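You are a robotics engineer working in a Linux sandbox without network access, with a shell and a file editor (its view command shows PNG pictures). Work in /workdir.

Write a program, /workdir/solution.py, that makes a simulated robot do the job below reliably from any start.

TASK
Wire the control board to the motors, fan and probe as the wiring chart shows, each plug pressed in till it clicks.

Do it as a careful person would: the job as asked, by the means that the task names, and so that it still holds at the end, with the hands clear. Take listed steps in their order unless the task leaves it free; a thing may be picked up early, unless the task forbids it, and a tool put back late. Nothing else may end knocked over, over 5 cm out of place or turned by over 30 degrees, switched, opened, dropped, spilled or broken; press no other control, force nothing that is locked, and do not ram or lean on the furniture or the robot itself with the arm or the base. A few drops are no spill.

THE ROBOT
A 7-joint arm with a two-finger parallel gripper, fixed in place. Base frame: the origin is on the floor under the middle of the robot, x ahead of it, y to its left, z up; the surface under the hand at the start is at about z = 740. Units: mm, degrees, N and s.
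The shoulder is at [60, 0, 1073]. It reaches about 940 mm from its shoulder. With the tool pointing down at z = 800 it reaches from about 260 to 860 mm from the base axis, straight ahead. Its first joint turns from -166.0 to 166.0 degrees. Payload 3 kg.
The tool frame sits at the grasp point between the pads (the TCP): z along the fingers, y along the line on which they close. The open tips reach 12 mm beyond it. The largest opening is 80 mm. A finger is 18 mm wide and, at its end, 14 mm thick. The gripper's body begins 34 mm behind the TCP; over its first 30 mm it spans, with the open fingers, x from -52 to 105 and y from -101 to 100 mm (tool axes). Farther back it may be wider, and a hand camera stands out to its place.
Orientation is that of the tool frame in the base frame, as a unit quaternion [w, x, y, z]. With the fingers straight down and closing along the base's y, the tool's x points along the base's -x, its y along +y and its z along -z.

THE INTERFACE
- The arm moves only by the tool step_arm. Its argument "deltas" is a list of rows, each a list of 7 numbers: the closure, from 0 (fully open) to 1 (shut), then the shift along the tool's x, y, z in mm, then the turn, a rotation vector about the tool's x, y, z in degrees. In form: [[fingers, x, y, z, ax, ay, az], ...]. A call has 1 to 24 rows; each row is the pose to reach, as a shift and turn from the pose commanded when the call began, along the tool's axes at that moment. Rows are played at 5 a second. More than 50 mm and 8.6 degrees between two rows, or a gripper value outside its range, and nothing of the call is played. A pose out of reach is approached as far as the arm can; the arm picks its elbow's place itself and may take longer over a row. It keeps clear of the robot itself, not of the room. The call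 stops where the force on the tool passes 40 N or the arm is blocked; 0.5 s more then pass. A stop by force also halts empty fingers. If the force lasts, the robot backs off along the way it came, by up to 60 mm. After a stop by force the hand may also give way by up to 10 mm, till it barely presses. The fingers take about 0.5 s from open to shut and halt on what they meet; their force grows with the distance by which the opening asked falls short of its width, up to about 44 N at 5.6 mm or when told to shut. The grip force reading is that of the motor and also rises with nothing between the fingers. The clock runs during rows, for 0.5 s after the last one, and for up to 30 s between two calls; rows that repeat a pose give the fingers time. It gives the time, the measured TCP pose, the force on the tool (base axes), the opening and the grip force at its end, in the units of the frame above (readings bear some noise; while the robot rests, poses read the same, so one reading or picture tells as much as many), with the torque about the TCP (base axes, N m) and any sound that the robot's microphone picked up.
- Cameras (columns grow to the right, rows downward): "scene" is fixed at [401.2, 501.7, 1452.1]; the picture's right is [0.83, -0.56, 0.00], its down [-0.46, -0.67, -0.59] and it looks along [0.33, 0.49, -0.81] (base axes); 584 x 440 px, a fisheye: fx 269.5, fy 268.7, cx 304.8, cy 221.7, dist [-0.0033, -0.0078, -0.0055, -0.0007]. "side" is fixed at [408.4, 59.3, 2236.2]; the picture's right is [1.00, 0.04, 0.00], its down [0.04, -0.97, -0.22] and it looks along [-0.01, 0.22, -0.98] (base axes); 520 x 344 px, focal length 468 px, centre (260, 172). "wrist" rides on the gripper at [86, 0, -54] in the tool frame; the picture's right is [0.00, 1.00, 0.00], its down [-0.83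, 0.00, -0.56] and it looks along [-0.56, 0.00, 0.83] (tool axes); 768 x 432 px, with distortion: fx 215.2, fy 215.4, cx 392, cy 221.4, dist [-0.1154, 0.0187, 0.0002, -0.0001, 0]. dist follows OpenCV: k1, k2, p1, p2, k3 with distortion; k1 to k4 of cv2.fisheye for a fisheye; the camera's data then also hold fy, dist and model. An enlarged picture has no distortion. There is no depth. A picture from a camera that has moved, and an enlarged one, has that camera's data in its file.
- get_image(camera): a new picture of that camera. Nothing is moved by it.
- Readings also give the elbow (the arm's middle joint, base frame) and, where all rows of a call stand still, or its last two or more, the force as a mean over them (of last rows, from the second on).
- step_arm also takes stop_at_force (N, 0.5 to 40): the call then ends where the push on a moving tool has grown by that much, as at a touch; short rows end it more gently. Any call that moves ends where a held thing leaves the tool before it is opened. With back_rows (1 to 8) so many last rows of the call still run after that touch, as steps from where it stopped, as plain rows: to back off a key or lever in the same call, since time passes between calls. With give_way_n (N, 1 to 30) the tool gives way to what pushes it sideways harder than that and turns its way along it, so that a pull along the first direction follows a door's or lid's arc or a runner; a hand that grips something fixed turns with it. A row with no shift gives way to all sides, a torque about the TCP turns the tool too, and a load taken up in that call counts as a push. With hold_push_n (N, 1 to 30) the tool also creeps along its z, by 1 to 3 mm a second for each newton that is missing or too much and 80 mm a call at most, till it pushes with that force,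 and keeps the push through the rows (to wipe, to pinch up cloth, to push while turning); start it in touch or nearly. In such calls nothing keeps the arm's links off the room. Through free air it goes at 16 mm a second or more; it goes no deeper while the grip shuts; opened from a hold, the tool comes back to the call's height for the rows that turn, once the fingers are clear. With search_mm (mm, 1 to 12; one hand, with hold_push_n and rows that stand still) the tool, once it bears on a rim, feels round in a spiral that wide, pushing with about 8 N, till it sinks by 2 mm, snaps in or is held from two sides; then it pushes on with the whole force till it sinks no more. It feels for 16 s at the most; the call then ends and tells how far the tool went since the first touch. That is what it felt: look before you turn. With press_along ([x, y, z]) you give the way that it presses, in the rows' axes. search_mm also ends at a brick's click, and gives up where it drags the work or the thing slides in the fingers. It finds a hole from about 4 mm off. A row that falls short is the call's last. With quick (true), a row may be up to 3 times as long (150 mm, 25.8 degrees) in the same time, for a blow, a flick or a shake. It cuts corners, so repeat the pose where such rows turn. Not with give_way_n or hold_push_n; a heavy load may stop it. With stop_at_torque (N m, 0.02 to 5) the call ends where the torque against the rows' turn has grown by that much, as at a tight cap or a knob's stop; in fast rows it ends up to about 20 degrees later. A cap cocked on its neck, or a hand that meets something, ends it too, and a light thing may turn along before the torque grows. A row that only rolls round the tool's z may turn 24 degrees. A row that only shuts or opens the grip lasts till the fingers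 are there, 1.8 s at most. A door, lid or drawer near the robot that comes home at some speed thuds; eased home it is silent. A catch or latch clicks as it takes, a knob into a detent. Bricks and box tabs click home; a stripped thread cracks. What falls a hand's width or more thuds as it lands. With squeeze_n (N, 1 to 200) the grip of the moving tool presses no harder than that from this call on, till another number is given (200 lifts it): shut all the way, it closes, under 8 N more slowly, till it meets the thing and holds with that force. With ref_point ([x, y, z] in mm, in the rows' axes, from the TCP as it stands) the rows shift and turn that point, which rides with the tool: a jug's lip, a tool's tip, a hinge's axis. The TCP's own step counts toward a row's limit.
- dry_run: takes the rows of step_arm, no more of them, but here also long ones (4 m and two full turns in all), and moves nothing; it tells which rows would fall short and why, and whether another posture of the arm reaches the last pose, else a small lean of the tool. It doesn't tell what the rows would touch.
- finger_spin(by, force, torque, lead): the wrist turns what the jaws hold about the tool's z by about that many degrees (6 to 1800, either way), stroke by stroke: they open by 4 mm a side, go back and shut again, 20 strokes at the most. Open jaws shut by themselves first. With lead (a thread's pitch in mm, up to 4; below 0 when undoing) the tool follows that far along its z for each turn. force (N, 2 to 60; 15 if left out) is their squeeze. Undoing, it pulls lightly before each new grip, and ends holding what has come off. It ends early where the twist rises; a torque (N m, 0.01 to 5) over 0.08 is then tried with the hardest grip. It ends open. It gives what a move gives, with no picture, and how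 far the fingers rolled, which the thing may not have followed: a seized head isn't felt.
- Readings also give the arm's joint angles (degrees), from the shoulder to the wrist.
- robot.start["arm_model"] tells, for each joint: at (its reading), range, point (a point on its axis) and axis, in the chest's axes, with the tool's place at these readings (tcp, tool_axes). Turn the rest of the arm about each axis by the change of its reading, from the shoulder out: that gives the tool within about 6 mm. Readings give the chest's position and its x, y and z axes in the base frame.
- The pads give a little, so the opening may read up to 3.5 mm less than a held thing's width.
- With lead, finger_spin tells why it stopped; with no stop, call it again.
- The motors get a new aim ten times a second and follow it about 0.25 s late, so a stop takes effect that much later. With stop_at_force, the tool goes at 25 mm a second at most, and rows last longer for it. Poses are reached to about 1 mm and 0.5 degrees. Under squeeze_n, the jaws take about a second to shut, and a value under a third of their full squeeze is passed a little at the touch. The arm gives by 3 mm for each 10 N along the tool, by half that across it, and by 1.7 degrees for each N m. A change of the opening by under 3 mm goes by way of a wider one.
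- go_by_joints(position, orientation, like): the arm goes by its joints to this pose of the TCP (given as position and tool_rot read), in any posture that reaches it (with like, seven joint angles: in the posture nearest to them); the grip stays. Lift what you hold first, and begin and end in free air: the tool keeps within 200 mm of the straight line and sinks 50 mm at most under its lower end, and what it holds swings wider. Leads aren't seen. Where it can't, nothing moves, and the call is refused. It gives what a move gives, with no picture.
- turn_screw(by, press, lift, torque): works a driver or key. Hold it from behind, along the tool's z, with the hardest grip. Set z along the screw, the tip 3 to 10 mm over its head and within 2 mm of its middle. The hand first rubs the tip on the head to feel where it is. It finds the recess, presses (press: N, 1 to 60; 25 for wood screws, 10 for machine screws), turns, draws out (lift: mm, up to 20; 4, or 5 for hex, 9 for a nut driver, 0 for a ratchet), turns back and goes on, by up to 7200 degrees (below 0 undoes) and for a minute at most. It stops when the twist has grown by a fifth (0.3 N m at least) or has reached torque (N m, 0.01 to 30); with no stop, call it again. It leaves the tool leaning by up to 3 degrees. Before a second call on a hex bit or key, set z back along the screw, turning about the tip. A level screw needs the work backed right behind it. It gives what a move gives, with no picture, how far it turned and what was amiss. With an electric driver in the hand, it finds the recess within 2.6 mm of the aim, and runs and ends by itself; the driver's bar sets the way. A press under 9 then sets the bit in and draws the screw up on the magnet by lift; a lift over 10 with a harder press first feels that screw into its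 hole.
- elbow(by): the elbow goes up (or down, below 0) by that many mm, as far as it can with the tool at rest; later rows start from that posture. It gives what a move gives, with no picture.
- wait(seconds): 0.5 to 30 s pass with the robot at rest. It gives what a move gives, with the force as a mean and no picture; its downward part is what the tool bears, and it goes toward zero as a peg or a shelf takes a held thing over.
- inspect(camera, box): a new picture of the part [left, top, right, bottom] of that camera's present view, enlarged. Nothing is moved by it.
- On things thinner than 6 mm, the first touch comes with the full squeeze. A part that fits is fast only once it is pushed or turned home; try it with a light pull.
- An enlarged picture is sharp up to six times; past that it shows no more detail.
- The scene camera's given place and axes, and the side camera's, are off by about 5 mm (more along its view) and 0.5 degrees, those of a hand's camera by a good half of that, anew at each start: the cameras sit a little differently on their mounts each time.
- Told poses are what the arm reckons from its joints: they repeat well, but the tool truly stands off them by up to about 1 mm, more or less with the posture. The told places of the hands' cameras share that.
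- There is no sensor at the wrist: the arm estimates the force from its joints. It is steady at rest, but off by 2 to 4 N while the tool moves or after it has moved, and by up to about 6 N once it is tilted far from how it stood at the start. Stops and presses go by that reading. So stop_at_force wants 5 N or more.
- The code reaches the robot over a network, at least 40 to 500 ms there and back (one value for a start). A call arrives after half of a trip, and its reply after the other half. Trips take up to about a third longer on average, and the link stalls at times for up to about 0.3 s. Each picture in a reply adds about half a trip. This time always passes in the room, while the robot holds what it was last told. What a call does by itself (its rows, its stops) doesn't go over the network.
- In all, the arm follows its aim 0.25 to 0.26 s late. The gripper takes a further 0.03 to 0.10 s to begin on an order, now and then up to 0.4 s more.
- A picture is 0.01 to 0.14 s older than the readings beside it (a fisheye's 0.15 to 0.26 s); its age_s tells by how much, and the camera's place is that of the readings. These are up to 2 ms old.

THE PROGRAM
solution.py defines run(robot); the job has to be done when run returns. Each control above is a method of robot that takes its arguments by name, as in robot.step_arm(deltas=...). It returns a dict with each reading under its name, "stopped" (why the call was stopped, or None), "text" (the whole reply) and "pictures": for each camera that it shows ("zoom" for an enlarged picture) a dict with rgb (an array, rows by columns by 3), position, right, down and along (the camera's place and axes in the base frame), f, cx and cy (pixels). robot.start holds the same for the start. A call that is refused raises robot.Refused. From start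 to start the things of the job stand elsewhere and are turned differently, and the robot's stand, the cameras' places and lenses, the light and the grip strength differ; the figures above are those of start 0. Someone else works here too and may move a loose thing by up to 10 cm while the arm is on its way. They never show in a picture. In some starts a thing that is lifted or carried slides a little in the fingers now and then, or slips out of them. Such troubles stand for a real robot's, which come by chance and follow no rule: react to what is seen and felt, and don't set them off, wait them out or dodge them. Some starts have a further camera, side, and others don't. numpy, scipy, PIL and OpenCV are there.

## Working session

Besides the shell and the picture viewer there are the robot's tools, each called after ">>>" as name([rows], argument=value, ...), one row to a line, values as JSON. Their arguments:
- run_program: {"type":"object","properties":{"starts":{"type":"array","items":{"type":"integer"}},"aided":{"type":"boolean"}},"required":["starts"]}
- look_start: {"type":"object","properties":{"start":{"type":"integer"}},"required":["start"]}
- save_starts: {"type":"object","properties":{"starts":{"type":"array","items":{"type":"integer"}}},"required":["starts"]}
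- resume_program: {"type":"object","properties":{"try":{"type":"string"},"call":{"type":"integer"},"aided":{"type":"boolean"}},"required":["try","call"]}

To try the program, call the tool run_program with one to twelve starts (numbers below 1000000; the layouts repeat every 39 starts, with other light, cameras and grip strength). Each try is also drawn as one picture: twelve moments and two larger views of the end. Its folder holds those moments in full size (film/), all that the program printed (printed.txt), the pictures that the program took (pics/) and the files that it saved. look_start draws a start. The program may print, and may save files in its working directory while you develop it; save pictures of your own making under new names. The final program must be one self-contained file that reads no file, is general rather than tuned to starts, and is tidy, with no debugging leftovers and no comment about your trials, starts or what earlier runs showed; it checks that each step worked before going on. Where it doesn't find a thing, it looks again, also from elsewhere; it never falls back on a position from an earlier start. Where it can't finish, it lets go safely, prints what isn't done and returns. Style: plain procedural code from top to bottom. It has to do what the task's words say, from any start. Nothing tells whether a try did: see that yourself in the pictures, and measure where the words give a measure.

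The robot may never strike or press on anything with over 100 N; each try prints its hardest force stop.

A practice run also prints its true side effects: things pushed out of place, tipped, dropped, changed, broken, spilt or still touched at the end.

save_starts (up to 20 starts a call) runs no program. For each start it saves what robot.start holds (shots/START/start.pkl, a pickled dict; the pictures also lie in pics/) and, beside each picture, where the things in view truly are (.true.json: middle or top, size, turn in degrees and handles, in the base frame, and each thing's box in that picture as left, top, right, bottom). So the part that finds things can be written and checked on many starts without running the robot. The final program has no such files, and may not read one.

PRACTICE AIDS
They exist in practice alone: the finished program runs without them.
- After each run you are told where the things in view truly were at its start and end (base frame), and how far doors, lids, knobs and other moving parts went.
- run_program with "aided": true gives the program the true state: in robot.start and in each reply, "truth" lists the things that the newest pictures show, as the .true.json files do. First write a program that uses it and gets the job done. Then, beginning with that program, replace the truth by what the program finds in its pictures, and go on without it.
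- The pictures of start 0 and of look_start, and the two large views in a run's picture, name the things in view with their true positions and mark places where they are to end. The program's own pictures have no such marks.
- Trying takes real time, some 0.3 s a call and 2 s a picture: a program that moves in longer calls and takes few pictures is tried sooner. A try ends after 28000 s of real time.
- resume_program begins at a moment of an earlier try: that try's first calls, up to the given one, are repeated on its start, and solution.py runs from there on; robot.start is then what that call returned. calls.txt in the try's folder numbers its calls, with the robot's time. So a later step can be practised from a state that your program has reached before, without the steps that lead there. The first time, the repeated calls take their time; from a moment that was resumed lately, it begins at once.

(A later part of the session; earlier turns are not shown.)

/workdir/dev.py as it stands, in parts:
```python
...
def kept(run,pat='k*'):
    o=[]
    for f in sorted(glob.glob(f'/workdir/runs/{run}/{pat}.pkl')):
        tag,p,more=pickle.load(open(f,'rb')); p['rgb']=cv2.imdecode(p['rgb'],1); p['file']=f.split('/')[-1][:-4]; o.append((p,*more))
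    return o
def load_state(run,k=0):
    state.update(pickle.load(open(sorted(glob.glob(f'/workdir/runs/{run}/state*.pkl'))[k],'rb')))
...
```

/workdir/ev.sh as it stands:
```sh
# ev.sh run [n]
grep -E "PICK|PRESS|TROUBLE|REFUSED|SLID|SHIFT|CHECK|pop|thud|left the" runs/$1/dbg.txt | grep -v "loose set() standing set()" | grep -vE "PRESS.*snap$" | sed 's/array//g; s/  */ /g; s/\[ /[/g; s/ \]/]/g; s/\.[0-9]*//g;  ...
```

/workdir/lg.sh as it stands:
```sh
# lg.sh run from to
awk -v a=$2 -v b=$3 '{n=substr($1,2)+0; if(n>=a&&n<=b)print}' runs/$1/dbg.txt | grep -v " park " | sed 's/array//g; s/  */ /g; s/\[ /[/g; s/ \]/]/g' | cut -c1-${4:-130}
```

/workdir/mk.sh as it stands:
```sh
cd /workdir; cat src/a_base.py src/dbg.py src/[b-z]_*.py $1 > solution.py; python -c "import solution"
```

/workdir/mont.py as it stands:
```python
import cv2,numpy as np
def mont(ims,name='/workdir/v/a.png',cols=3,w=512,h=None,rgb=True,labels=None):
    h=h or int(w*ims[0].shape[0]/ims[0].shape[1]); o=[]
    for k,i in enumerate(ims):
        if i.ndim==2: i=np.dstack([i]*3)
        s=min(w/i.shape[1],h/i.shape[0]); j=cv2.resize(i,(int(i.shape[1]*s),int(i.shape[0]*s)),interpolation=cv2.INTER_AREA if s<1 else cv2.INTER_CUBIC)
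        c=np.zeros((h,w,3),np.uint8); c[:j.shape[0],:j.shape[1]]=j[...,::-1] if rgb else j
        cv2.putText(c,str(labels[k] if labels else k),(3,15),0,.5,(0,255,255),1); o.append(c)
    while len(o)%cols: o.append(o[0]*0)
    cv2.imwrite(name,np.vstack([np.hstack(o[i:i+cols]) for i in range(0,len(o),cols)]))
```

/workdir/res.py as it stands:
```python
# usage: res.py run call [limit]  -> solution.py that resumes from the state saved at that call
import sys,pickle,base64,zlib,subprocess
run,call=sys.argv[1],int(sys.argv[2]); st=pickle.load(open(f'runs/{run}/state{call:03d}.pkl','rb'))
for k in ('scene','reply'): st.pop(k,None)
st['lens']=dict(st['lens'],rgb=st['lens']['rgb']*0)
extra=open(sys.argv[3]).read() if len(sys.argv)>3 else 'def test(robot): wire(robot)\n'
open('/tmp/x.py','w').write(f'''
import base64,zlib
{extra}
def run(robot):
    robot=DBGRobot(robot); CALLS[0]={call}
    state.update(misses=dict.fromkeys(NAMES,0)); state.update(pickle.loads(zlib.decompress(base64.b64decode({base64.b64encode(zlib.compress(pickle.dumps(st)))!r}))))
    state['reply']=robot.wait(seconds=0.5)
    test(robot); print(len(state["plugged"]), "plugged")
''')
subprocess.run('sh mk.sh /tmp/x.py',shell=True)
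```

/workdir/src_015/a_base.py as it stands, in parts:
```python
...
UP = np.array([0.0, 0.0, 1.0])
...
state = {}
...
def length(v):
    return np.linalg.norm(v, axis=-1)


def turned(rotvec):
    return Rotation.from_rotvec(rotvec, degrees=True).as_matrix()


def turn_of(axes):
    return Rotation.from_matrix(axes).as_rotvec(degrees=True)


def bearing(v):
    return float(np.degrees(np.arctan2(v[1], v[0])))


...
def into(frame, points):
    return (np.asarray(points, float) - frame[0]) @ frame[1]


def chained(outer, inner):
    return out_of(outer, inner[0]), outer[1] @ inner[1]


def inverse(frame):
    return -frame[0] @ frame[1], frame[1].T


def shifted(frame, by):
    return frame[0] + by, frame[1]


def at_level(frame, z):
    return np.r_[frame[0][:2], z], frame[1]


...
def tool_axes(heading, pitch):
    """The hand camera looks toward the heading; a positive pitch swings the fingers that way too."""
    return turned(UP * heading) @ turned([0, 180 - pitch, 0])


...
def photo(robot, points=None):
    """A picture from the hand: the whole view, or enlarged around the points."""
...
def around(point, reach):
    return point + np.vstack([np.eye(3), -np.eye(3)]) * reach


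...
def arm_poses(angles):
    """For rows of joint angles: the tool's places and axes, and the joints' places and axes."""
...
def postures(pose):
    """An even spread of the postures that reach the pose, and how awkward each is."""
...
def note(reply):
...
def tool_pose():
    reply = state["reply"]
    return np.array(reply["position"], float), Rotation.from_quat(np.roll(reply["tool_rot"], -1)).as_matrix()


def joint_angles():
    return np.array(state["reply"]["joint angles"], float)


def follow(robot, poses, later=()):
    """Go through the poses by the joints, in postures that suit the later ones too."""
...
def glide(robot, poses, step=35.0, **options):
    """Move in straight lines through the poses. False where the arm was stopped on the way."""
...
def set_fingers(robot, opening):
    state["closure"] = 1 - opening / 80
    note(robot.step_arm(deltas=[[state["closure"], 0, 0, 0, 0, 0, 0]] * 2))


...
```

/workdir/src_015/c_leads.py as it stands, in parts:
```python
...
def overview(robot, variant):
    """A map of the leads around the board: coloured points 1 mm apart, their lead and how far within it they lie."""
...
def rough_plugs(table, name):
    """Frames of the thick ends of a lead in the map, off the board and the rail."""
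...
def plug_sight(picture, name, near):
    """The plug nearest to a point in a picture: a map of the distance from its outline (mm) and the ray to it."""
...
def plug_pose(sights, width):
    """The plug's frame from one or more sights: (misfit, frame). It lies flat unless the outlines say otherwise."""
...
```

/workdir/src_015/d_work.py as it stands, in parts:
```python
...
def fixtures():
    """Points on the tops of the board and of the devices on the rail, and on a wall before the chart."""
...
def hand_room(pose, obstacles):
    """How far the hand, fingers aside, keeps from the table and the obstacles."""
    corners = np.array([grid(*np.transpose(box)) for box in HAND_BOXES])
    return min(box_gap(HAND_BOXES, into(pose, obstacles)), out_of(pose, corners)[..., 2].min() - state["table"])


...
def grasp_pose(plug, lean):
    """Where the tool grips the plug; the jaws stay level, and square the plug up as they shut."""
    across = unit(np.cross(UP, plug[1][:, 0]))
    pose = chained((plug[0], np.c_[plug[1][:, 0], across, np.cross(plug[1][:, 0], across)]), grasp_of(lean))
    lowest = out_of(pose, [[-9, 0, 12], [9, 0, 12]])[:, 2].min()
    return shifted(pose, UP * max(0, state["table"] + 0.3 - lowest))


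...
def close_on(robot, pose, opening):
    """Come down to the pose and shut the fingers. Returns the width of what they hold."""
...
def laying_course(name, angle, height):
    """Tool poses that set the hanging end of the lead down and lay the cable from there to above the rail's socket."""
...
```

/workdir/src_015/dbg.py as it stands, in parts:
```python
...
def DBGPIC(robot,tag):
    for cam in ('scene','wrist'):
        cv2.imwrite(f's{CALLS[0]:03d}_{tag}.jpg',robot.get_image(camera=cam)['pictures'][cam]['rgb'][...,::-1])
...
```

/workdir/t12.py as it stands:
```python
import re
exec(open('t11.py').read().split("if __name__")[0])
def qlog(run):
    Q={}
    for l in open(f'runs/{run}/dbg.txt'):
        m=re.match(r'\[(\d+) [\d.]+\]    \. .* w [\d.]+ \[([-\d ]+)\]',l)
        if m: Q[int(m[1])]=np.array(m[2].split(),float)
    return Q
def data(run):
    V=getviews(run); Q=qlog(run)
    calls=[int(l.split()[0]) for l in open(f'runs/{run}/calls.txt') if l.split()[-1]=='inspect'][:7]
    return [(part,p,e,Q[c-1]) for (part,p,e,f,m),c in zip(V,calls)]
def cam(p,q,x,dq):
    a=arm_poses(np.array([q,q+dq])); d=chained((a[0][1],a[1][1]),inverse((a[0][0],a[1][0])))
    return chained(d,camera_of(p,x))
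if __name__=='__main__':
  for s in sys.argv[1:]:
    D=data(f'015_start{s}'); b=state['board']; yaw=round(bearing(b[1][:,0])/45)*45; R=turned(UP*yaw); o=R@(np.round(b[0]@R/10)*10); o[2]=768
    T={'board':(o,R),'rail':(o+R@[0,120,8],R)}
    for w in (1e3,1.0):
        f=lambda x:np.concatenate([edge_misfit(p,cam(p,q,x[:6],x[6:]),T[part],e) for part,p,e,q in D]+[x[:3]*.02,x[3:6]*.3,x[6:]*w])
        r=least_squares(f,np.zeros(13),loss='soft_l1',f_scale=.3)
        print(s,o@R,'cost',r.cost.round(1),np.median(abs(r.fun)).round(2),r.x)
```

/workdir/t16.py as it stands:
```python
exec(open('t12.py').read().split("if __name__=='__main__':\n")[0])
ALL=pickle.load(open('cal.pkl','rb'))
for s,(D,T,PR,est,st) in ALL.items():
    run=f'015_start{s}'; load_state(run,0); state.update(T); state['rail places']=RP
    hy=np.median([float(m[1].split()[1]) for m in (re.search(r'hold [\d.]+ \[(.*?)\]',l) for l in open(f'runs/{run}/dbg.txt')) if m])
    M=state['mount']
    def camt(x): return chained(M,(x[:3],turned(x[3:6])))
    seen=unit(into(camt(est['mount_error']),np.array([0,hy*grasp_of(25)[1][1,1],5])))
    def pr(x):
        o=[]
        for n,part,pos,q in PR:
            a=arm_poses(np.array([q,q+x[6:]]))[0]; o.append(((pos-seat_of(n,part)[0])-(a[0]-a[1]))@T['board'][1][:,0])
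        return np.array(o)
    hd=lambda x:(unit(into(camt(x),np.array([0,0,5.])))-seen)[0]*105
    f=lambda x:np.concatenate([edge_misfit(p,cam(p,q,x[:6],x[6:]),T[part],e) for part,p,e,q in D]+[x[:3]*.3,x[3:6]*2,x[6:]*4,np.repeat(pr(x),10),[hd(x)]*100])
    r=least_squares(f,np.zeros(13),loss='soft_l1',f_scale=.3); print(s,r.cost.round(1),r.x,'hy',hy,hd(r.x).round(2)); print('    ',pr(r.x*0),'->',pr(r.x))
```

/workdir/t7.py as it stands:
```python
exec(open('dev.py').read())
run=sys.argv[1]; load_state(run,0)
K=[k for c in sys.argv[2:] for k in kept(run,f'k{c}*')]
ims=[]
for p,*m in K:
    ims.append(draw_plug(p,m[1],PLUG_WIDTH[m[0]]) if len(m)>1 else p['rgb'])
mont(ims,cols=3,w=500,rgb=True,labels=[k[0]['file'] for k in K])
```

```bash
cd /workdir && sed -i 's/x\[:3\]\*.3,x\[3:6\]\*2,x\[6:\]\*4,np.repeat(pr(x),10)/x[:3]*.03,x[3:6]*.2,x[6:]*.3,np.repeat(pr(x),300\/\/len(PR))/' t16.py && python t16.py | grep hy -A1 | cut -c1-170
```

```text
40 94.5 [-6.37 -2.93  1.89 -0.71  1.39 -2.59  0.06  0.41 -0.18 -0.42  0.93  0.5   1.71] hy -1.3 0.15
     [-2.86 -3.69 -3.36] -> [-0.89  0.09 -0.25]
74 59.2 [-0.28 -0.   -4.05 -0.04 -0.26  1.36 -0.05  0.01 -0.01  0.09 -0.02  0.12 -1.  ] hy -0.3 -0.12
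     [-0.38 -0.27  0.02 -0.57 -0.28  0.13 -0.08 -0.37 -0.08 -0.03  0.12 -0.13] -> [ 0.24 -0.08  0.82 -0.41  0.15  0.65  0.13  0.21  0.86  0.14  0.12  0.29]
65 57.5 [-0.33 -1.05 -2.63 -0.25 -0.47  1.74 -0.05  0.11  0.08  0.09 -0.11  0.12 -1.83] hy 0.2 -0.05
     [ 1.03  0.08  0.53  0.78  0.83 -0.02  0.73  0.78  0.63  0.73  0.66] -> [ 0.25  0.19  0.04  0.03 -0.14  0.27  0.5   0.   -0.46  0.71 -0.1 ]
83 84.8 [ 0.68  3.98 -0.27 -0.38 -0.17  0.72  0.15  0.02 -0.18  0.07 -0.11  0.24 -0.58] hy 0.8 -0.08
     [ 0.07  0.04  0.17  0.44  0.17  0.14 -0.13  0.44  0.47  0.63  0.47  0.43] -> [ 0.65 -0.66  1.33  0.01  0.17 -0.08 -0.24  0.27  1.76  0.18  0.05  0.18]
107 48.6 [-2.16  1.02 -4.13  0.37  1.18 -2.26 -0.01  0.25  0.08 -0.2  -0.06  0.03  2.62] hy -0.7 0.08
     [ 0.73 -0.1   0.73  0.4   0.23  0.2   0.33  0.07  0.33] -> [ 0.01 -0.01  0.01  0.45 -0.51  0.17 -0.31 -0.12 -0.25]
114 63.1 [-0.67 -1.66  0.41 -0.33  0.92 -1.92 -0.19  0.09  0.2   0.04  0.12  0.09  2.07] hy 0.4 0.13
     [-0.62 -0.37 -0.62 -0.17 -0.52 -0.47 -0.72 -0.48 -0.52 -0.28 -0.52 -0.58] -> [-0.74 -0.11 -0.81  0.33 -0.53 -0.05 -0.62  0.07 -0.25  0.09 -0.69 -0.36]
53 86.3 [-3.54 -3.   -0.87  0.13  1.36 -0.58 -0.31  0.05  0.18  0.08 -0.18 -0.11  1.19] hy -0.3 -0.21
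     [ 0.04 -0.27  0.44 -0.87 -0.06 -0.27  0.04 -0.17 -0.46  0.62 -0.26 -0.58] -> [ 0.52  0.35  0.9  -0.2   0.29  0.26  0.78  0.33 -0.17  1.79  0.4  -0.28]
50 103.1 [-3.63  7.1   0.15  0.8   2.03 -2.53  0.04 -0.09  0.03  0.1   0.23  0.19  3.02] hy 0.1 0.06
     [ 0.03 -0.04 -0.27 -0.44 -0.37  0.16 -0.57 -0.34  0.03 -0.03 -0.37  0.27] -> [-0.12 -0.08 -0.58 -0.42 -0.29  0.29 -0.5  -0.28 -0.32 -0.07 -0.28  0.48]
```

```bash
cd /workdir && cat > t17.py <<'E'
exec(open('dev.py').read())
for run in ('015_start40','015_start74'):
    load_state(run,0); print(run,state['mount'][0],state['chest'],state['reply']['chest position'],state['reply']['chest axes'],{k:v for k,v in state['lens'].items() if k in('f','fy','cx','cy','dist')})
    for k in (0,1,2,3,4):
        load_state(run,k); a=arm_poses(joint_angles()[None]); print('  fk',tool_pose()[0]-a[0][0],turn_of(a[1][0].T@tool_pose()[1]))
    for p,*m in kept(run,'k0[1-7]*')[:7]:
        c=chained(inverse(p['tool']),(np.array(p['position']),np.array([p["right"], p["down"], p["along"]]).T)); print('  ',p['file'],c[0],p['f'],p['cx'],p['cy'],turn_of(state['mount'][1].T@c[1]))
E
python t17.py
```

```text
015_start40 [ 85.28  -0.97 -54.94] [   0.    -0.1 1073.2] [0.0, -0.1, 1073.2] [[1.0, 0.0001, 0.0], [-0.0001, 1.0, 0.0], [0.0, 0.0, 1.0]] {'f': 215.2, 'cx': 392.0, 'cy': 221.4, 'fy': 215.4, 'dist': array([-0.12,  0.02,  0.  , -0.  ,  0.  ])}
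  fk [ 0.51 -0.01  0.02] [ 0.01 -0.05  0.  ]
  fk [-0.19  0.09 -0.17] [-0.04 -0.06 -0.01]
  fk [-0.1  -0.2  -0.42] [ 0.03 -0.06  0.12]
  fk [-0.51  0.54 -0.38] [-0.06  0.02 -0.11]
  fk [-0.01 -0.15 -0.66] [ 0.17 -0.1  -0.06]
   k020_look [ 87.36  -0.11 -53.64] 1203.1 879.9 190.1 [0.08 0.03 0.06]
   k024_check [ 87.03  -1.21 -54.43] 754.5 360.3 353.2 [-0.09 -0.04  0.02]
   k026_check [ 85.87  -1.36 -54.55] 757.6 409.2 353.7 [-0.05  0.13 -0.04]
   k028_check [ 86.28  -0.87 -54.28] 449.5 577.3 280.8 [-0.08 -0.06  0.09]
   k030_check [ 86.57  -1.18 -54.51] 450.8 196.5 278.4 [-0.06 -0.06 -0.06]
   k035_look [ 88.     0.45 -53.74] 1193.8 901.1 261.7 [ 0.08 -0.18 -0.  ]
   k037_look [ 87.58  -0.17 -54.7 ] 1148.2 398.2 129.3 [ 0.12 -0.07 -0.  ]
015_start74 [ 86.1   1.1 -54.6] [  -0.2    0.1 1073.1] [-0.3, 0.1, 1073.1] [[1.0, 0.0002, 0.0001], [-0.0002, 1.0, 0.0], [-0.0001, 0.0, 1.0]] {'f': 215.2, 'cx': 392.0, 'cy': 221.4, 'fy': 215.4, 'dist': array([-0.12,  0.02,  0.  , -0.  ,  0.  ])}
  fk [-0.74  0.52  0.33] [-0.06 -0.03 -0.03]
  fk [ 0.15 -0.57 -0.71] [-0.01 -0.02 -0.04]
  fk [ 0.05  0.23 -0.82] [ 0.1   0.08 -0.16]
  fk [ 0.29 -0.38 -0.45] [-0.04 -0.04  0.07]
  fk [0.1  0.34 0.02] [-0.04 -0.08 -0.01]
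   k020_look [ 86.93   0.7  -53.59] 1136.1 863.2 191.7 [-0.08 -0.01 -0.03]
   k022_look [ 86.48   1.34 -54.41] 899.6 390.6 80.0 [-0.13 -0.08  0.14]
   k026_hold [ 86.5    1.18 -54.45] 1236.8 396.2 -164.5 [-0.08 -0.06 -0.04]
   k035_hold [ 86.78  -0.94 -53.76] 1236.8 402.4 -164.5 [-0.14  0.09  0.09]
   k046_look [ 86.94   0.83 -54.56] 1183.4 -77.5 64.4 [ 0.03 -0.03  0.05]
   k048_look [ 86.44   1.06 -54.45] 855.0 392.4 -42.0 [-0.03  0.03  0.11]
   k052_hold [ 86.7    1.07 -53.95] 1212.6 399.0 -178.1 [-0.11 -0.08  0.05]
```

```bash
cd /workdir && cat > t17.py <<'E'
exec(open('dev.py').read())
for s in (40,74,65,83,107,114,53,50):
    run=f'015_start{s}'; load_state(run,0); A=[];b=[]
    for f in sorted(glob.glob(f'runs/{run}/k*.pkl'))[:50]:
        p=pickle.load(open(f,'rb'))[1]; A.append(np.c_[p['tool'][1],state['board'][1]]); b.append(np.array(p['position'])-p['tool'][0])
    A=np.vstack(A);b=np.concatenate(b); x=np.linalg.lstsq(A,b,rcond=None)[0]; print(s,x,np.std(A@x-b).round(2))
E
python t17.py
```

```text
40 [ 86.22  -0.05 -54.13   1.28  -0.17   0.36] 0.22
74 [ 86.16   0.02 -54.12  -0.77   0.9    0.38] 0.23
65 [ 86.22   0.01 -54.21  -0.52   0.77   0.21] 0.22
83 [ 86.78  -0.02 -53.71  -0.69   0.98   0.4 ] 0.21
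107 [ 86.2    0.01 -54.2    0.43  -1.41   0.32] 0.27
114 [ 86.25   0.04 -54.25   1.06   0.72   0.22] 0.17
53 [ 86.18   0.01 -54.22  -1.36   0.28   0.33] 0.23
50 [ 86.51  -0.07 -53.88   1.02   0.85   0.41] 0.24
```

```bash
cd /workdir && for s in 107 65 50 74 83 53 114; do grep -h -B2 REFUSED runs/015_start$s/dbg.txt | grep -v plan| sed 's/array//g; s/  */ /g; s/F \[.*w//' | cut -c1-100; done | grep -v '^--' | head -30; cat > /tmp/e.py <<'E'
def test(robot):
    state['closure']=1
    course=laying_course('X',64,400)
    pose=course[0]; o=np.roll(Rotation.from_matrix(pose[1]).as_quat(),1)
    print(pose[0],tool_pose()[0],length(turn_of(tool_pose()[1].T@pose[1])))
    try: robot.go_by_joints(position=pose[0].tolist(),orientation=o.tolist(),like=[76,37,-1,55,-25,90,-85])
    except robot.Refused as e: print(e)
E
python res.py 015_start107 123 /tmp/e.py; ls runs/015_start107/state12*
```

```text
[136 225.0] . [205.8 -30.2 400.4]  13.9 [ 36 3 -5 110 13 49 73]
[137 225.0] REFUSED [ 76. 37. -1. 55. -25. 90. -85.]
[550 873.4] . [-269.6 19.6 400.5]  12.0 [ 95 25 -30 86 27 50 104]
[551 873.4] REFUSED [ 20. 35. -2. 65. 1. 55. -179.]
[237 396.5] . [-269.5 20. 399.9]  12.3 [ 62 8 2 106 12 46 90]
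[238 396.5] REFUSED [ 4. 12. 6. 99. -2. 44. -178.]
[187 320.1] . [-348.6 -66.3 85. ]  14.2 [ 96 29 -4 122 64 17 87]
[188 321.5] . [-347.9 -66.1 84.9]  14.2 [112 31 -22 120 74 25 82]
[189 321.5] REFUSED [ 13. -8. 68. 133. 29. 26. 112.]
[347 536.8] . [-269.7 -0.7 399.8]  12.0 [ 60 1 2 114 13 45 89]
[348 536.8] REFUSED [ 1. 18. 6. 91. -3. 46. -178.]
[82 153.7] . [213.8 -34.5 250.6]  14.3 [ 21 -12 -7 155 -1 12 -181]
[83 155.3] . [168.5 18.9 205.1]  14.3 [ 35 -1 -10 151 17 5 -200]
[84 155.3] REFUSED [ 5. 22. 22. 140. -12. -4. -189.]
[240 453.6] . [-280.6 -27.7 85.1]  12.2 [ 86 18 -4 139 89 12 67]
[241 455.3] . [-281.5 -27.6 85.2]  12.2 [108 20 -27 139 92 19 68]
[242 455.3] REFUSED [ 110. -31. -34. 144. -23. 37. -198.]
runs/015_start107/state123.pkl
```

>>> resume_program(try="015_start107", call=136)

```text
start 107: the program ran to its end; ended at 226 s after 2 calls; force stops 0; side effects: wb yellow lead a is still touched; picture: runs/016_start107/film.png
truly, at the start (base frame, mm): yellow lead middle [645.0, 212.0, 742.0]; yellow plug middle [559.0, 321.0, 745.0], turned 40.0 degrees; yellow plug middle [731.0, 104.0, 745.0], turned -141.0 degrees; green lead middle [192.0, 707.0, 742.0]; green plug middle [109.0, 818.0, 745.0], turned 38.0 degrees; green plug middle [278.0, 599.0, 745.0], turned -142.0 degrees; blue lead middle [252.0, 673.0, 742.0]; blue plug middle [182.0, 793.0, 745.0], turned 31.0 degrees; blue plug middle [326.0, 556.0, 745.0], turned -149.0 degrees; purple lead middle [597.0, 275.0, 743.0]; purple plug middle [464.0, 308.0, 745.0], turned 72.0 degrees; purple plug middle [734.0, 270.0, 745.0], turned -84.0 degrees; red lead middle [728.0, 351.0, 742.0]; red plug middle [605.0, 415.0, 745.0], turned 62.0 degrees; red plug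 middle [849.0, 284.0, 745.0], turned -118.0 degrees; orange lead middle [399.0, 696.0, 742.0]
truly, at the end (base frame, mm): yellow lead middle [612.0, 318.0, 1037.0]; yellow plug middle [592.0, 349.0, 1129.0], turned 40.0 degrees; yellow plug middle [588.0, 344.0, 906.0], turned -163.0 degrees; green lead middle [192.0, 707.0, 742.0]; green plug middle [109.0, 818.0, 745.0], turned 38.0 degrees; green plug middle [278.0, 599.0, 745.0], turned -142.0 degrees; blue lead middle [527.0, 484.0, 786.0]; blue plug middle [478.0, 499.0, 774.0], turned 135.0 degrees; blue plug middle [625.0, 514.0, 776.0], turned -45.0 degrees; purple lead middle [504.0, 518.0, 786.0]; purple plug middle [574.0, 565.0, 776.0], turned -45.0 degrees; purple plug middle [500.0, 477.0, 775.0], turned 137.0 degrees; red lead middle [728.0, 351.0, 742.0]; red plug middle [605.0, 415.0, 745.0], turned 62.0 degrees; red plug middle [849.0, 284.0, 745.0], turned -118.0 degrees; orange lead middle [399.0, 696.0, 742.0]
[ 325.62432155  680.67771333 1151.30873082] [ 591.9  342.1 1140.4] 144.5805257291344
it found no way there; nothing moved
4 plugged
```

```bash
cd /workdir && cat > t18.py <<'E'
import re
exec(open('dev.py').read())
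rows=[]
for s in (40,74,65,83,107,114,53,50):
    run=f'015_start{s}'; load_state(run,0); q=None; ref=0
    kinds={int(l.split()[0]):l.split()[-1] for l in open(f'runs/{run}/calls.txt') if l[0].isdigit()}
    for l in open(f'runs/{run}/dbg.txt'):
        m=re.match(r'\[(\d+) [\d.]+\]    \. .* w [\d.]+ \[([-\d ]+)\]',l); r=re.match(r'\[(\d+) .*REFUSED \[(.*)\]',l)
        if not(m or r): continue
        n=int((m or r)[1]); q2=np.array((m or r)[2].split(),float)
        if r: ref+=1
        if q is not None and (r or kinds.get(n-ref)=='go_by_joints'):
            S=np.linspace(0,1,21); tcp,ax,pl,_=arm_poses(q+S[:,None]*(q2-q)); d=tcp-(tcp[0]+S[:,None]*(tcp[-1]-tcp[0]))
            rows.append((bool(r),s,n,length(tcp[-1]-tcp[0]),length(d).max(),tcp[:,2].min()-min(tcp[0,2],tcp[-1,2]),np.abs(q2-q).max(),abs(q2[6]-q[6]),q[6],q2[6]))
        if m: q=q2
R=np.array(rows); print(R[R[:,0]==1].round().astype(int)); A=R[R[:,0]==0]; print(len(A),A.max(0),A.min(0)); print(A[np.argsort(-A[:,7])[:12]].round().astype(int))
E
python t18.py
```

```text
[[   1   74  348  661   90    0  267  267   89 -178]
 [   1   65  238  643   81    0  268  268   90 -178]
 [   1  107  137  424   45    0  158  158   73  -85]
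 [   1  107  551  703   89   -1  283  283  104 -179]
 [   1   53   84  130   12    0   32   11 -200 -189]
 [   1   53  242  308   55    0  266  266   68 -198]
 [   1   50  189  242   48    0   99   30   82  112]]
1449 [  0.   114.   619.   660.33 262.26   0.   325.   325.   120.   112.  ] [   0.     40.      3.      1.04    0.04 -228.45    2.      0.   -206.   -206.  ]
[[   0  107  557   15  262 -228  325  325  119 -206]
 [   0   40  449  144  167  -77  323  323  119 -204]
 [   0   53  244  650  110    0  298  298  119 -179]
 [   0   65  244    6   86    0  293  293  119 -174]
 [   0  107  143   32  114    0  292  292  119 -173]
 [   0   74  354    3   95    0  292  292  119 -173]
 [   0   65  133  564   65    0  288  288  112 -176]
 [   0   50  274  647   96    0  281  281  105 -176]
 [   0   83  192  660  117    0  276  276   92 -184]
 [   0   83  297  654  110    0  272  272   86 -186]
 [   0   53   80  526   74    0  267  267  100 -167]
 [   0  107   33  145    4    0  219  219   46 -173]]
```

```bash
cd /workdir; cat > /tmp/e.py <<'E'
def test(robot):
    state['closure']=1
    course=laying_course('X',64,400)
    home,q0=tool_pose(),joint_angles()
    def go(pose,like):
        o=np.roll(Rotation.from_matrix(pose[1]).as_quat(),1)
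        try:
            note(robot.go_by_joints(position=pose[0].tolist(),orientation=o.tolist(),**({} if like is None else dict(like=list(map(float,like)))))); return np.round(joint_angles()).astype(int)
        except robot.Refused as e: return 'refused'
    Q=postures(course[0])[0]
    for q in Q[:10]:
        r=go(course[0],q); print(np.round(q).astype(int),r)
        if not isinstance(r,str): print('  back',go(home,q0))
    q1=np.array([76,37,-1,55,-25,90,-85.])
    for s in (.25,.5,.75,.9,1):
        q=q0+(q1-q0)*s; a=arm_poses(q[None]); print(s,go((a[0][0],a[1][0]),q))
    print(robot.get_image(camera='scene')['pictures']['scene']['position'])
E
python res.py 015_start107 123 /tmp/e.py
```

```text
(no output)
```

>>> resume_program(try="015_start107", call=136)

```text
start 107: the program ran to its end; ended at 236 s after 17 calls; force stops 0; side effects: wb yellow lead a is still touched; picture: runs/017_start107/film.png
truly, at the start (base frame, mm): yellow lead middle [645.0, 212.0, 742.0]; yellow plug middle [559.0, 321.0, 745.0], turned 40.0 degrees; yellow plug middle [731.0, 104.0, 745.0], turned -141.0 degrees; green lead middle [192.0, 707.0, 742.0]; green plug middle [109.0, 818.0, 745.0], turned 38.0 degrees; green plug middle [278.0, 599.0, 745.0], turned -142.0 degrees; blue lead middle [252.0, 673.0, 742.0]; blue plug middle [182.0, 793.0, 745.0], turned 31.0 degrees; blue plug middle [326.0, 556.0, 745.0], turned -149.0 degrees; purple lead middle [597.0, 275.0, 743.0]; purple plug middle [464.0, 308.0, 745.0], turned 72.0 degrees; purple plug middle [734.0, 270.0, 745.0], turned -84.0 degrees; red lead middle [728.0, 351.0, 742.0]; red plug middle [605.0, 415.0, 745.0], turned 62.0 degrees; red plug middle [849.0, 284.0, 745.0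], turned -118.0 degrees; orange lead middle [399.0, 696.0, 742.0]
truly, at the end (base frame, mm): yellow lead middle [288.0, 688.0, 1038.0]; yellow plug middle [336.0, 675.0, 1145.0], turned -110.0 degrees; yellow plug middle [279.0, 678.0, 900.0], turned 64.0 degrees; green lead middle [192.0, 707.0, 742.0]; green plug middle [109.0, 818.0, 745.0], turned 38.0 degrees; green plug middle [278.0, 599.0, 745.0], turned -142.0 degrees; blue lead middle [527.0, 484.0, 786.0]; blue plug middle [478.0, 499.0, 774.0], turned 135.0 degrees; blue plug middle [625.0, 514.0, 776.0], turned -45.0 degrees; purple lead middle [504.0, 518.0, 786.0]; purple plug middle [574.0, 565.0, 776.0], turned -45.0 degrees; red lead middle [728.0, 351.0, 742.0]; red plug middle [605.0, 415.0, 745.0], turned 62.0 degrees; red plug middle [849.0, 284.0, 745.0], turned -118.0 degrees; orange lead middle [399.0, 696.0, 742.0]; orange plug middle [305.0, 798.0, 745.0], turned 42.0 degrees
[ 81  39  -1  58 -44  92 -79] refused
[ 75  39   9  57 -50  94 -78] refused
[ 87  39 -12  58 -37  90 -81] refused
[ 69  40  20  57 -56  97 -76] refused
[ 93  40 -22  59 -31  88 -83] refused
[ 64  42  30  56 -63 100 -75] refused
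[ 59  44  40  56 -69 103 -74] refused
[ 99  42 -32  59 -24  86 -86] refused
[ 55  47  50  55 -77 106 -73] refused
[103  44 -42  59 -17  85 -89] refused
0.25 [45 12 -3 96  4 59 34]
0.5 [54 20  0 82 -7 70 -5]
0.75 [ 65  29  -1  68 -16  80 -45]
0.9 [ 69  34   3  60 -24  86 -68]
1 [ 75  37   2  54 -26  91 -84]
[ 219.8  648.8 1291.7]
4 plugged
```

```bash
cd /workdir && sh ev.sh 015_start65 24 | tail -16; echo; sh ev.sh 015_start114 16; echo; sh ev.sh 015_start74 8; sh lg.sh 015_start65 284 294; python t7.py 015_start65 '28?' '29[01]' 
```

```text
[200 335] PICK Y board [[-268 -68] 107] [[5 45  25] [6 48  25]]
[226 377] PICK PROBE rail [[-435 38] 99 [-170 92] -75] [[1 25  23] [2 15  23] [3 35  23] [5 45  23]]
[238 396] REFUSED [4 12 6 99 -2 44 -178]
[239 401] TROUBLE the arm was stopped on its way
[242 403]  [240 -15 407] F [-2 -0 -0] w 18 [-90 -77 68 110 91 87 118] EXTRA {'heard': 'thud thud'}
[256 430] PICK PROBE rail [[226 -109] -126 [209 89] -57] [[1 25  23] [2 15  23] [3 35  23] [5 45 23]
[282 476] PICK PROBE board [[347 -83] -125] [[5 45  23] [6 48 23]]
[288 487] TROUBLE something is in the fingers' way
[305 507] PICK PROBE board [[345 -83] -125] [[5 45  23] [6 48 23]]
[311 519] TROUBLE something is in the fingers' way
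[328 538] PICK PROBE board [[345 -83] -126] [[5 45  23] [6 48 23]]
[337 550] SHIFT PROBE [317 -62 11] -124 13
[353 578] PICK PROBE board [[349 -72] -118] [[5 45  23] [6 48 23]]
[359 590] TROUBLE something is in the fingers' way
[376 608] PICK PROBE board [[349 -73] -119] [[5 45  23] [6 48 23]]
[382 618] TROUBLE something is in the fingers' way

[17 23] PICK FEED rail [[89 89] 84 [359 72] -92] [[1 25 25] [2 15 25] [3 35  25] [5 45  25]]
[43 61] PICK FEED board [[220 -36] -94] [[4 45  25] [5 48  25]]
[70 100] PICK Z rail [[-143 -22] -111 [-401 66] 73] [[1 25 25] [2 15 25] [3 35  25] [5 45  25] [1 25
[96 142] PICK Z board [[309 8] -78] [[5 45  25] [5 48  25]]
[123 182] PICK X rail [[90 -135] 104 [355 -81] -80] [[1 25  25] [2 15  25] [3 35  25] [5 45  25] [1 
[149 221] PICK X board [[-220 -9] 89] [[5 45  25] [6 48  25]]
[176 260] PICK Y rail [[-283 -77] 76 [-23 -156] -109] [[1 25 25] [2 15  25] [3 35  25] [5 45  25] [2
[203 305] PICK Y board [[-283 -70] 111] [[5 45  25] [6 48  25]]
[228 343] PICK FAN rail [[308 119] -84 [32 101] 94] [[3 25 21] [5 15 21]]
[254 384] PICK FAN board [[-333 -93] 118] [[5 45  21] [6 48  21]]
[279 421] PICK PROBE rail [[-380 156] 73 [-123 81] -104] []
[288 432] SHIFT PROBE [-332 141 11] 118 31
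[288 432] TROUBLE a place is out of reach
[301 449] PICK PROBE rail [[-381 156] 72 [-123 81] -104] []
[310 460] SHIFT PROBE [-332 141 11] 28 31
[310 460] TROUBLE a place is out of reach

[18 24] PICK X rail [[197 -109] 121 [436 16] -64] [[0 25  25] [1 15  25] [3 35  25] [5 45  25] [1 25
[44 67] PICK X board [[-206 -76] 117] [[5 45  25] [6 48 25]]
[70 105] PICK Y rail [[-50 -165] -98 [-320 -139] 86] [[1 25  25] [2 15  25] [4 35  25] [5 45  25] [1
[97 151] PICK Y board [[-263 -87] 115] [[5 45 25] [5 48  25]]
[123 190] PICK FEED rail [[178 54] 100 [444 108] -78] [[5 35  25] [5 45  25]]
[123 190] TROUBLE a place is out of reach
[136 204] PICK FEED rail [[178 53] 100 [445  107] -79] [[6 35  25] [5 45  25]]
[136 204] TROUBLE a place is out of reach
[284 480.6] plug 0.31 [345.5 -80.2 -23.1] -125.14
[284 480.6] plan 11.67 1 1
[285 482.9] . [340.4 -76.6 70.6] F [-2.2 -1.5 0.6] w 80.1 [26 44 -8 98 -46 59 -48]
[286 482.9] fit 0.35 0.21 [689.4 101.4 748.1] [13.2 -4.1]
[286 482.9] plug 0.21 [345.4 -81.1 -20.8] -128.26
[287 485.5] . [338. -75.3 32.8] F [-0.6 -1.4 -1.] w 22.8 [32 55 -11 88 -49 70 -41]
[288 487.2] . [338.5 -75.8 22.6] F [-1.6 -1.7 3.] w 22.8 [32 56 -11 88 -49 69 -41] STOP stopped in row 5: the force on the tool ch
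[288 487.2] TROUBLE something is in the fingers' way
[291 489.0] . [338.2 -75.6 23.] F [-1.2 -2.4 3.] w 28.8 [32 56 -11 87 -49 70 -41]
[292 490.9] . [331.5 -70.6 87.] F [-2.8 -0.2 -0.7] w 28.8 [33 48 -11 91 -49 73 -44]
[292 490.9] plan 0.67 1 1
[293 492.5] . [338.2 -75.3 219.9] F [-1.4 -0.8 0.4] w 28.8 [22 24 -8 103 -20 57 -71]
[294 494.0] . [338.4 -75.3 220.1] F [-1.4 -0.5 0.3] w 79.5 [22 24 -8 103 -20 57 -71]
[294 494.0] STATE
[294 494.0] plan 1.07 1 1
```

View /workdir/v/a.png

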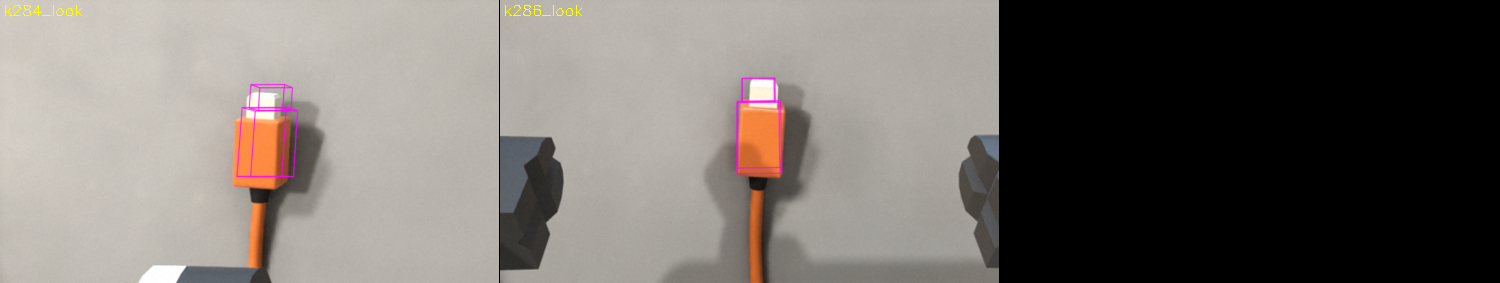

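```bash
cd /workdir && sh lg.sh 015_start107 156 320 | grep -E "\] fit|\] plug|TROUBLE|PICK" | cut -c1-90 | head -36; grep -B1 squarely runs/015_start107/dbg.txt | grep -o "w [0-9.]*" | tr '\n' ' '; ls runs/015_start107/state2*; python t7.py 015_start107 158 160 184 234 236 260
```

```text
[156 260.5] PICK X rail [(([117.4, -108.8]), -112), (([-26.1, 86.4]), -14)] [([2.2, 25. , 
[158 264.6] plug 0.47 [114.7 -105. -23.1] -111.08
[160 266.5] fit 0.52 0.12 [472.3 351.5 752.] [-14.7 64.5]
[160 266.5] plug 0.12 [115.1 -108.4 -16.1] -106.11
[163 271.5] TROUBLE the plug is not squarely between the fingers
[180 292.1] PICK X rail [(([-26.1, 86.8]), -15), (([118.1, -108.6]), -113)] [([2.2, 25. , 
[182 296.2] plug 0.6 [114.5 -104.4 -23.1] -110.98
[184 298.2] fit 0.63 0.11 [472.1 352.1 750.8] [-14.8 75.2]
[184 298.2] plug 0.11 [114.5 -108.1 -17.3] -107.59
[187 303.4] TROUBLE the plug is not squarely between the fingers
[204 324.0] PICK X rail [(([-26.3, 86.8]), -15), (([117.9, -109.2]), -113)] [([2.3, 25. , 
[232 368.3] PICK X rail [(([405.4, -57.5]), -116), (([141.2, -32.1]), 51)] [([0.8, 25. , 2
[234 373.8] plug 0.5 [395.9 -55.8 -23.1] -113.48
[236 375.9] fit 0.61 0.09 [707.4 189.3 749.3] [-14.1 75.9]
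[236 375.9] plug 0.09 [396. -56.7 -18.8] -106.53
[239 381.3] TROUBLE the plug is not squarely between the fingers
[256 401.8] PICK X rail [(([141. , -32.8]), 52), (([404.3, -57.7]), -118)] [([0.9, 25. , 2
[258 407.1] plug 0.5 [396.3 -55.6 -23.1] -114.04
[260 409.2] fit 0.61 0.14 [707.2 189.1 750.6] [-14.7 75.3]
[260 409.2] plug 0.14 [396.1 -56.9 -17.6] -106.76
[263 414.4] TROUBLE the plug is not squarely between the fingers
[280 435.2] PICK X rail [(([404.8, -58.1]), -118), (([140.9, -32.3]), 51)] [([0.8, 25. , 2
[308 487.5] PICK X rail [(([148.7, -23.4]), 62), (([410.5, -65.8]), -125)] [([0.8, 25. , 2
[310 492.6] plug 0.51 [402.4 -62.5 -23.1] -122.12
[312 494.6] fit 0.52 0.08 [705.9 179.4 750.9] [-28.3 -13.5]
[312 494.6] plug 0.08 [402. -64.7 -17.2] -113.34
[315 500.3] TROUBLE the plug is not squarely between the fingers
w 9.0 w 9.0 w 9.1 w 9.0 w 15.7 w 15.7 w 8.9 w 9.1 runs/015_start107/state229.pkl
runs/015_start107/state245.pkl
runs/015_start107/state269.pkl
```

View /workdir/v/a.png

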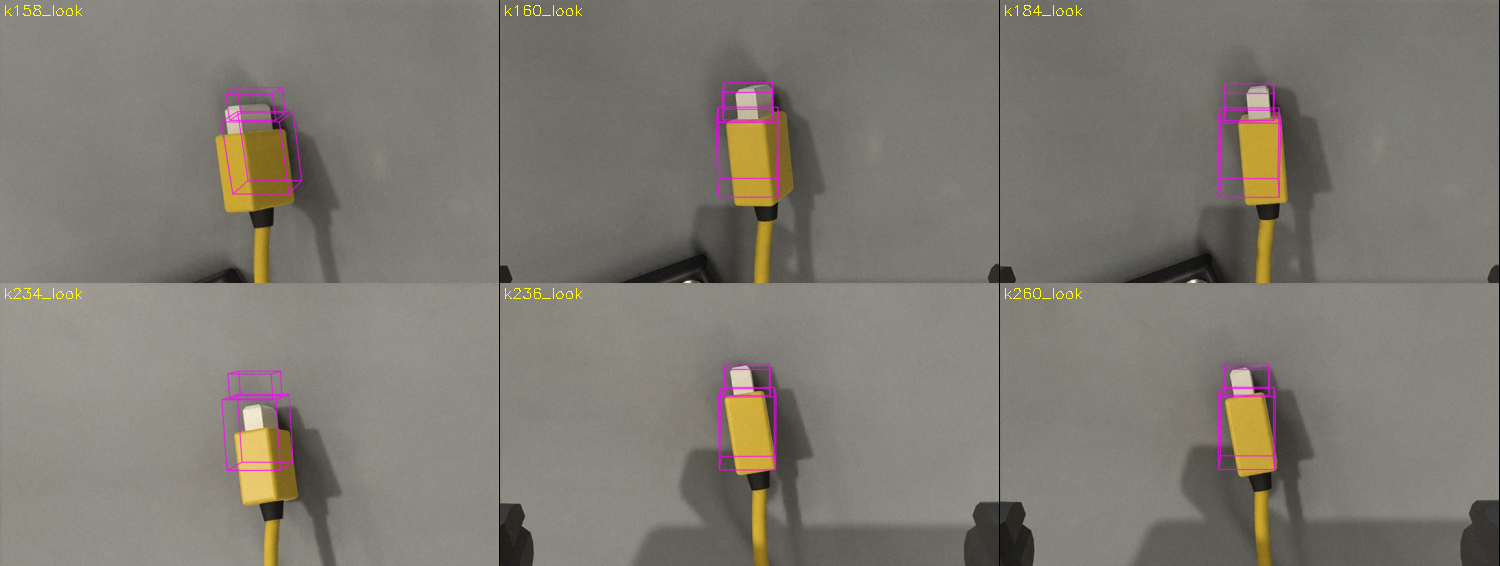

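```bash
cd /workdir && cat > /tmp/e.py <<'E'
def look2(robot,name,rough):
    plug,sights=rough,[]
    for height,aside,back in ((110,85,10),(55,0,0)):
        pose=grasp_pose((plug[0],turned(UP*bearing(plug[1][:,0]))),25)
        sideways = pose[1][:, 1] * np.sign(pose[1][:, 1] @ (state["board"][0] * 0.8 - pose[0]))
        follow(robot,[shifted(pose,UP*height+sideways*aside)])
        sights.append(plug_sight(photo(robot, around(plug[0], 50)), name, plug[0]))
        misfit,p=plug_pose(sights,15); plug=(p[0],rough[1])
    return misfit,p
def roll_of(p): return np.degrees(np.arctan2(p[1][2,1],p[1][2,2]))
def test(robot):
    name='X'
    for phi in (25,50,90,-90,None):
        table=overview(robot,0); rough=max(rough_plugs(table,name),key=lambda p:into(state['board'],p[0])[0])
        m,plug=look2(robot,name,rough); roll=roll_of(plug)
        print(round(m,2),into(state['board'],plug[0]).round(),'pitch',np.degrees(np.arcsin(plug[1][2,0])).round(),'roll',roll.round(),'next',phi)
        if phi is None: break
        tilt=np.clip((roll+45)%90-45,-15,15)
        flat=plug[0],turned(UP*bearing(plug[1][:,0]))
        def tool(t): return chained(chained(flat,(np.zeros(3),turned([t,0,0]))),(np.array([0,0,8.]),tool_axes(180,0)))
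        pose=tool(tilt); pose=at_level(pose,max(pose[0][2],state['table']+13+abs(tilt)*.45))
        follow(robot,[shifted(pose,UP*50)],[pose])
        print('  tilt',tilt,'width',close_on(robot,pose,27))
        goal=shifted(tool(tilt-phi),UP*8)
        while hand_room(goal,fixtures())<4: goal=shifted(goal,UP*3)
        print('  z',goal[0][2]-state['table'])
        glide(robot,[at_level(pose,goal[0][2]),goal],15)
        DBGPIC(robot,'rolled')
        set_fingers(robot,50)
        glide(robot,[shifted(goal,-goal[1][:,2]*35),shifted(goal,-goal[1][:,2]*35+UP*30),at_level(pose,goal[0][2]+70)],20)
        set_fingers(robot,80)
E
python res.py 015_start107 229 /tmp/e.py
```

```text
(no output)
```

>>> resume_program(try="015_start107", call=228)

```text
start 107: the program ran to its end; ended at 477 s after 76 calls; force stops 0; side effects: wb purple lead is still touched; picture: runs/018_start107/film.png
truly, at the start (base frame, mm): yellow lead middle [645.0, 212.0, 742.0]; yellow plug middle [559.0, 321.0, 745.0], turned 40.0 degrees; yellow plug middle [731.0, 104.0, 745.0], turned -141.0 degrees; green lead middle [192.0, 707.0, 742.0]; green plug middle [109.0, 818.0, 745.0], turned 38.0 degrees; green plug middle [278.0, 599.0, 745.0], turned -142.0 degrees; blue lead middle [252.0, 673.0, 742.0]; blue plug middle [182.0, 793.0, 745.0], turned 31.0 degrees; blue plug middle [326.0, 556.0, 745.0], turned -149.0 degrees; purple lead middle [597.0, 275.0, 743.0]; purple plug middle [464.0, 308.0, 745.0], turned 72.0 degrees; purple plug middle [734.0, 270.0, 745.0], turned -84.0 degrees; red lead middle [728.0, 351.0, 742.0]; red plug middle [605.0, 415.0, 745.0], turned 62.0 degrees; red plug middle [849.0, 284.0, 745.0], turned -118.0 degrees;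 orange lead middle [399.0, 696.0, 742.0]
truly, at the end (base frame, mm): yellow lead middle [377.0, 469.0, 757.0]; yellow plug middle [480.0, 556.0, 749.0], turned -48.0 degrees; yellow plug middle [281.0, 381.0, 721.0], turned 140.0 degrees; green lead middle [192.0, 707.0, 742.0]; green plug middle [109.0, 818.0, 745.0], turned 38.0 degrees; green plug middle [278.0, 599.0, 745.0], turned -142.0 degrees; blue lead middle [527.0, 485.0, 784.0]; blue plug middle [478.0, 499.0, 775.0], turned 135.0 degrees; blue plug middle [625.0, 514.0, 776.0], turned -45.0 degrees; purple lead middle [501.0, 524.0, 778.0]; purple plug middle [574.0, 565.0, 776.0], turned -46.0 degrees; red lead middle [728.0, 351.0, 742.0]; red plug middle [605.0, 415.0, 745.0], turned 62.0 degrees; red plug middle [849.0, 284.0, 745.0], turned -118.0 degrees; orange lead middle [399.0, 696.0, 742.0]; orange plug middle [305.0, 798.0, 745.0], turned 42.0 degrees
0.21 [  24. -121.  -17.] pitch -27.0 roll 3.0 next 25
  tilt 2.561656676722741 width 15.1
  z 26.892010593278428
0.09 [  22. -120.  -18.] pitch -26.0 roll -2.0 next 50
  tilt -2.382320376249666 width 15.1
  z 65.019218249436
0.19 [  19. -116.  -19.] pitch -23.0 roll -0.0 next 90
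  tilt -0.24211200179068015 width 15.1
  z 109.71032441881482
0.06 [   1. -110.  -16.] pitch -33.0 roll -62.0 next -90
  tilt 15.0 width 10.1
  z 159.540763782588
0.13 [-23.  38. -18.] pitch -31.0 roll -3.0 next None
4 plugged
```

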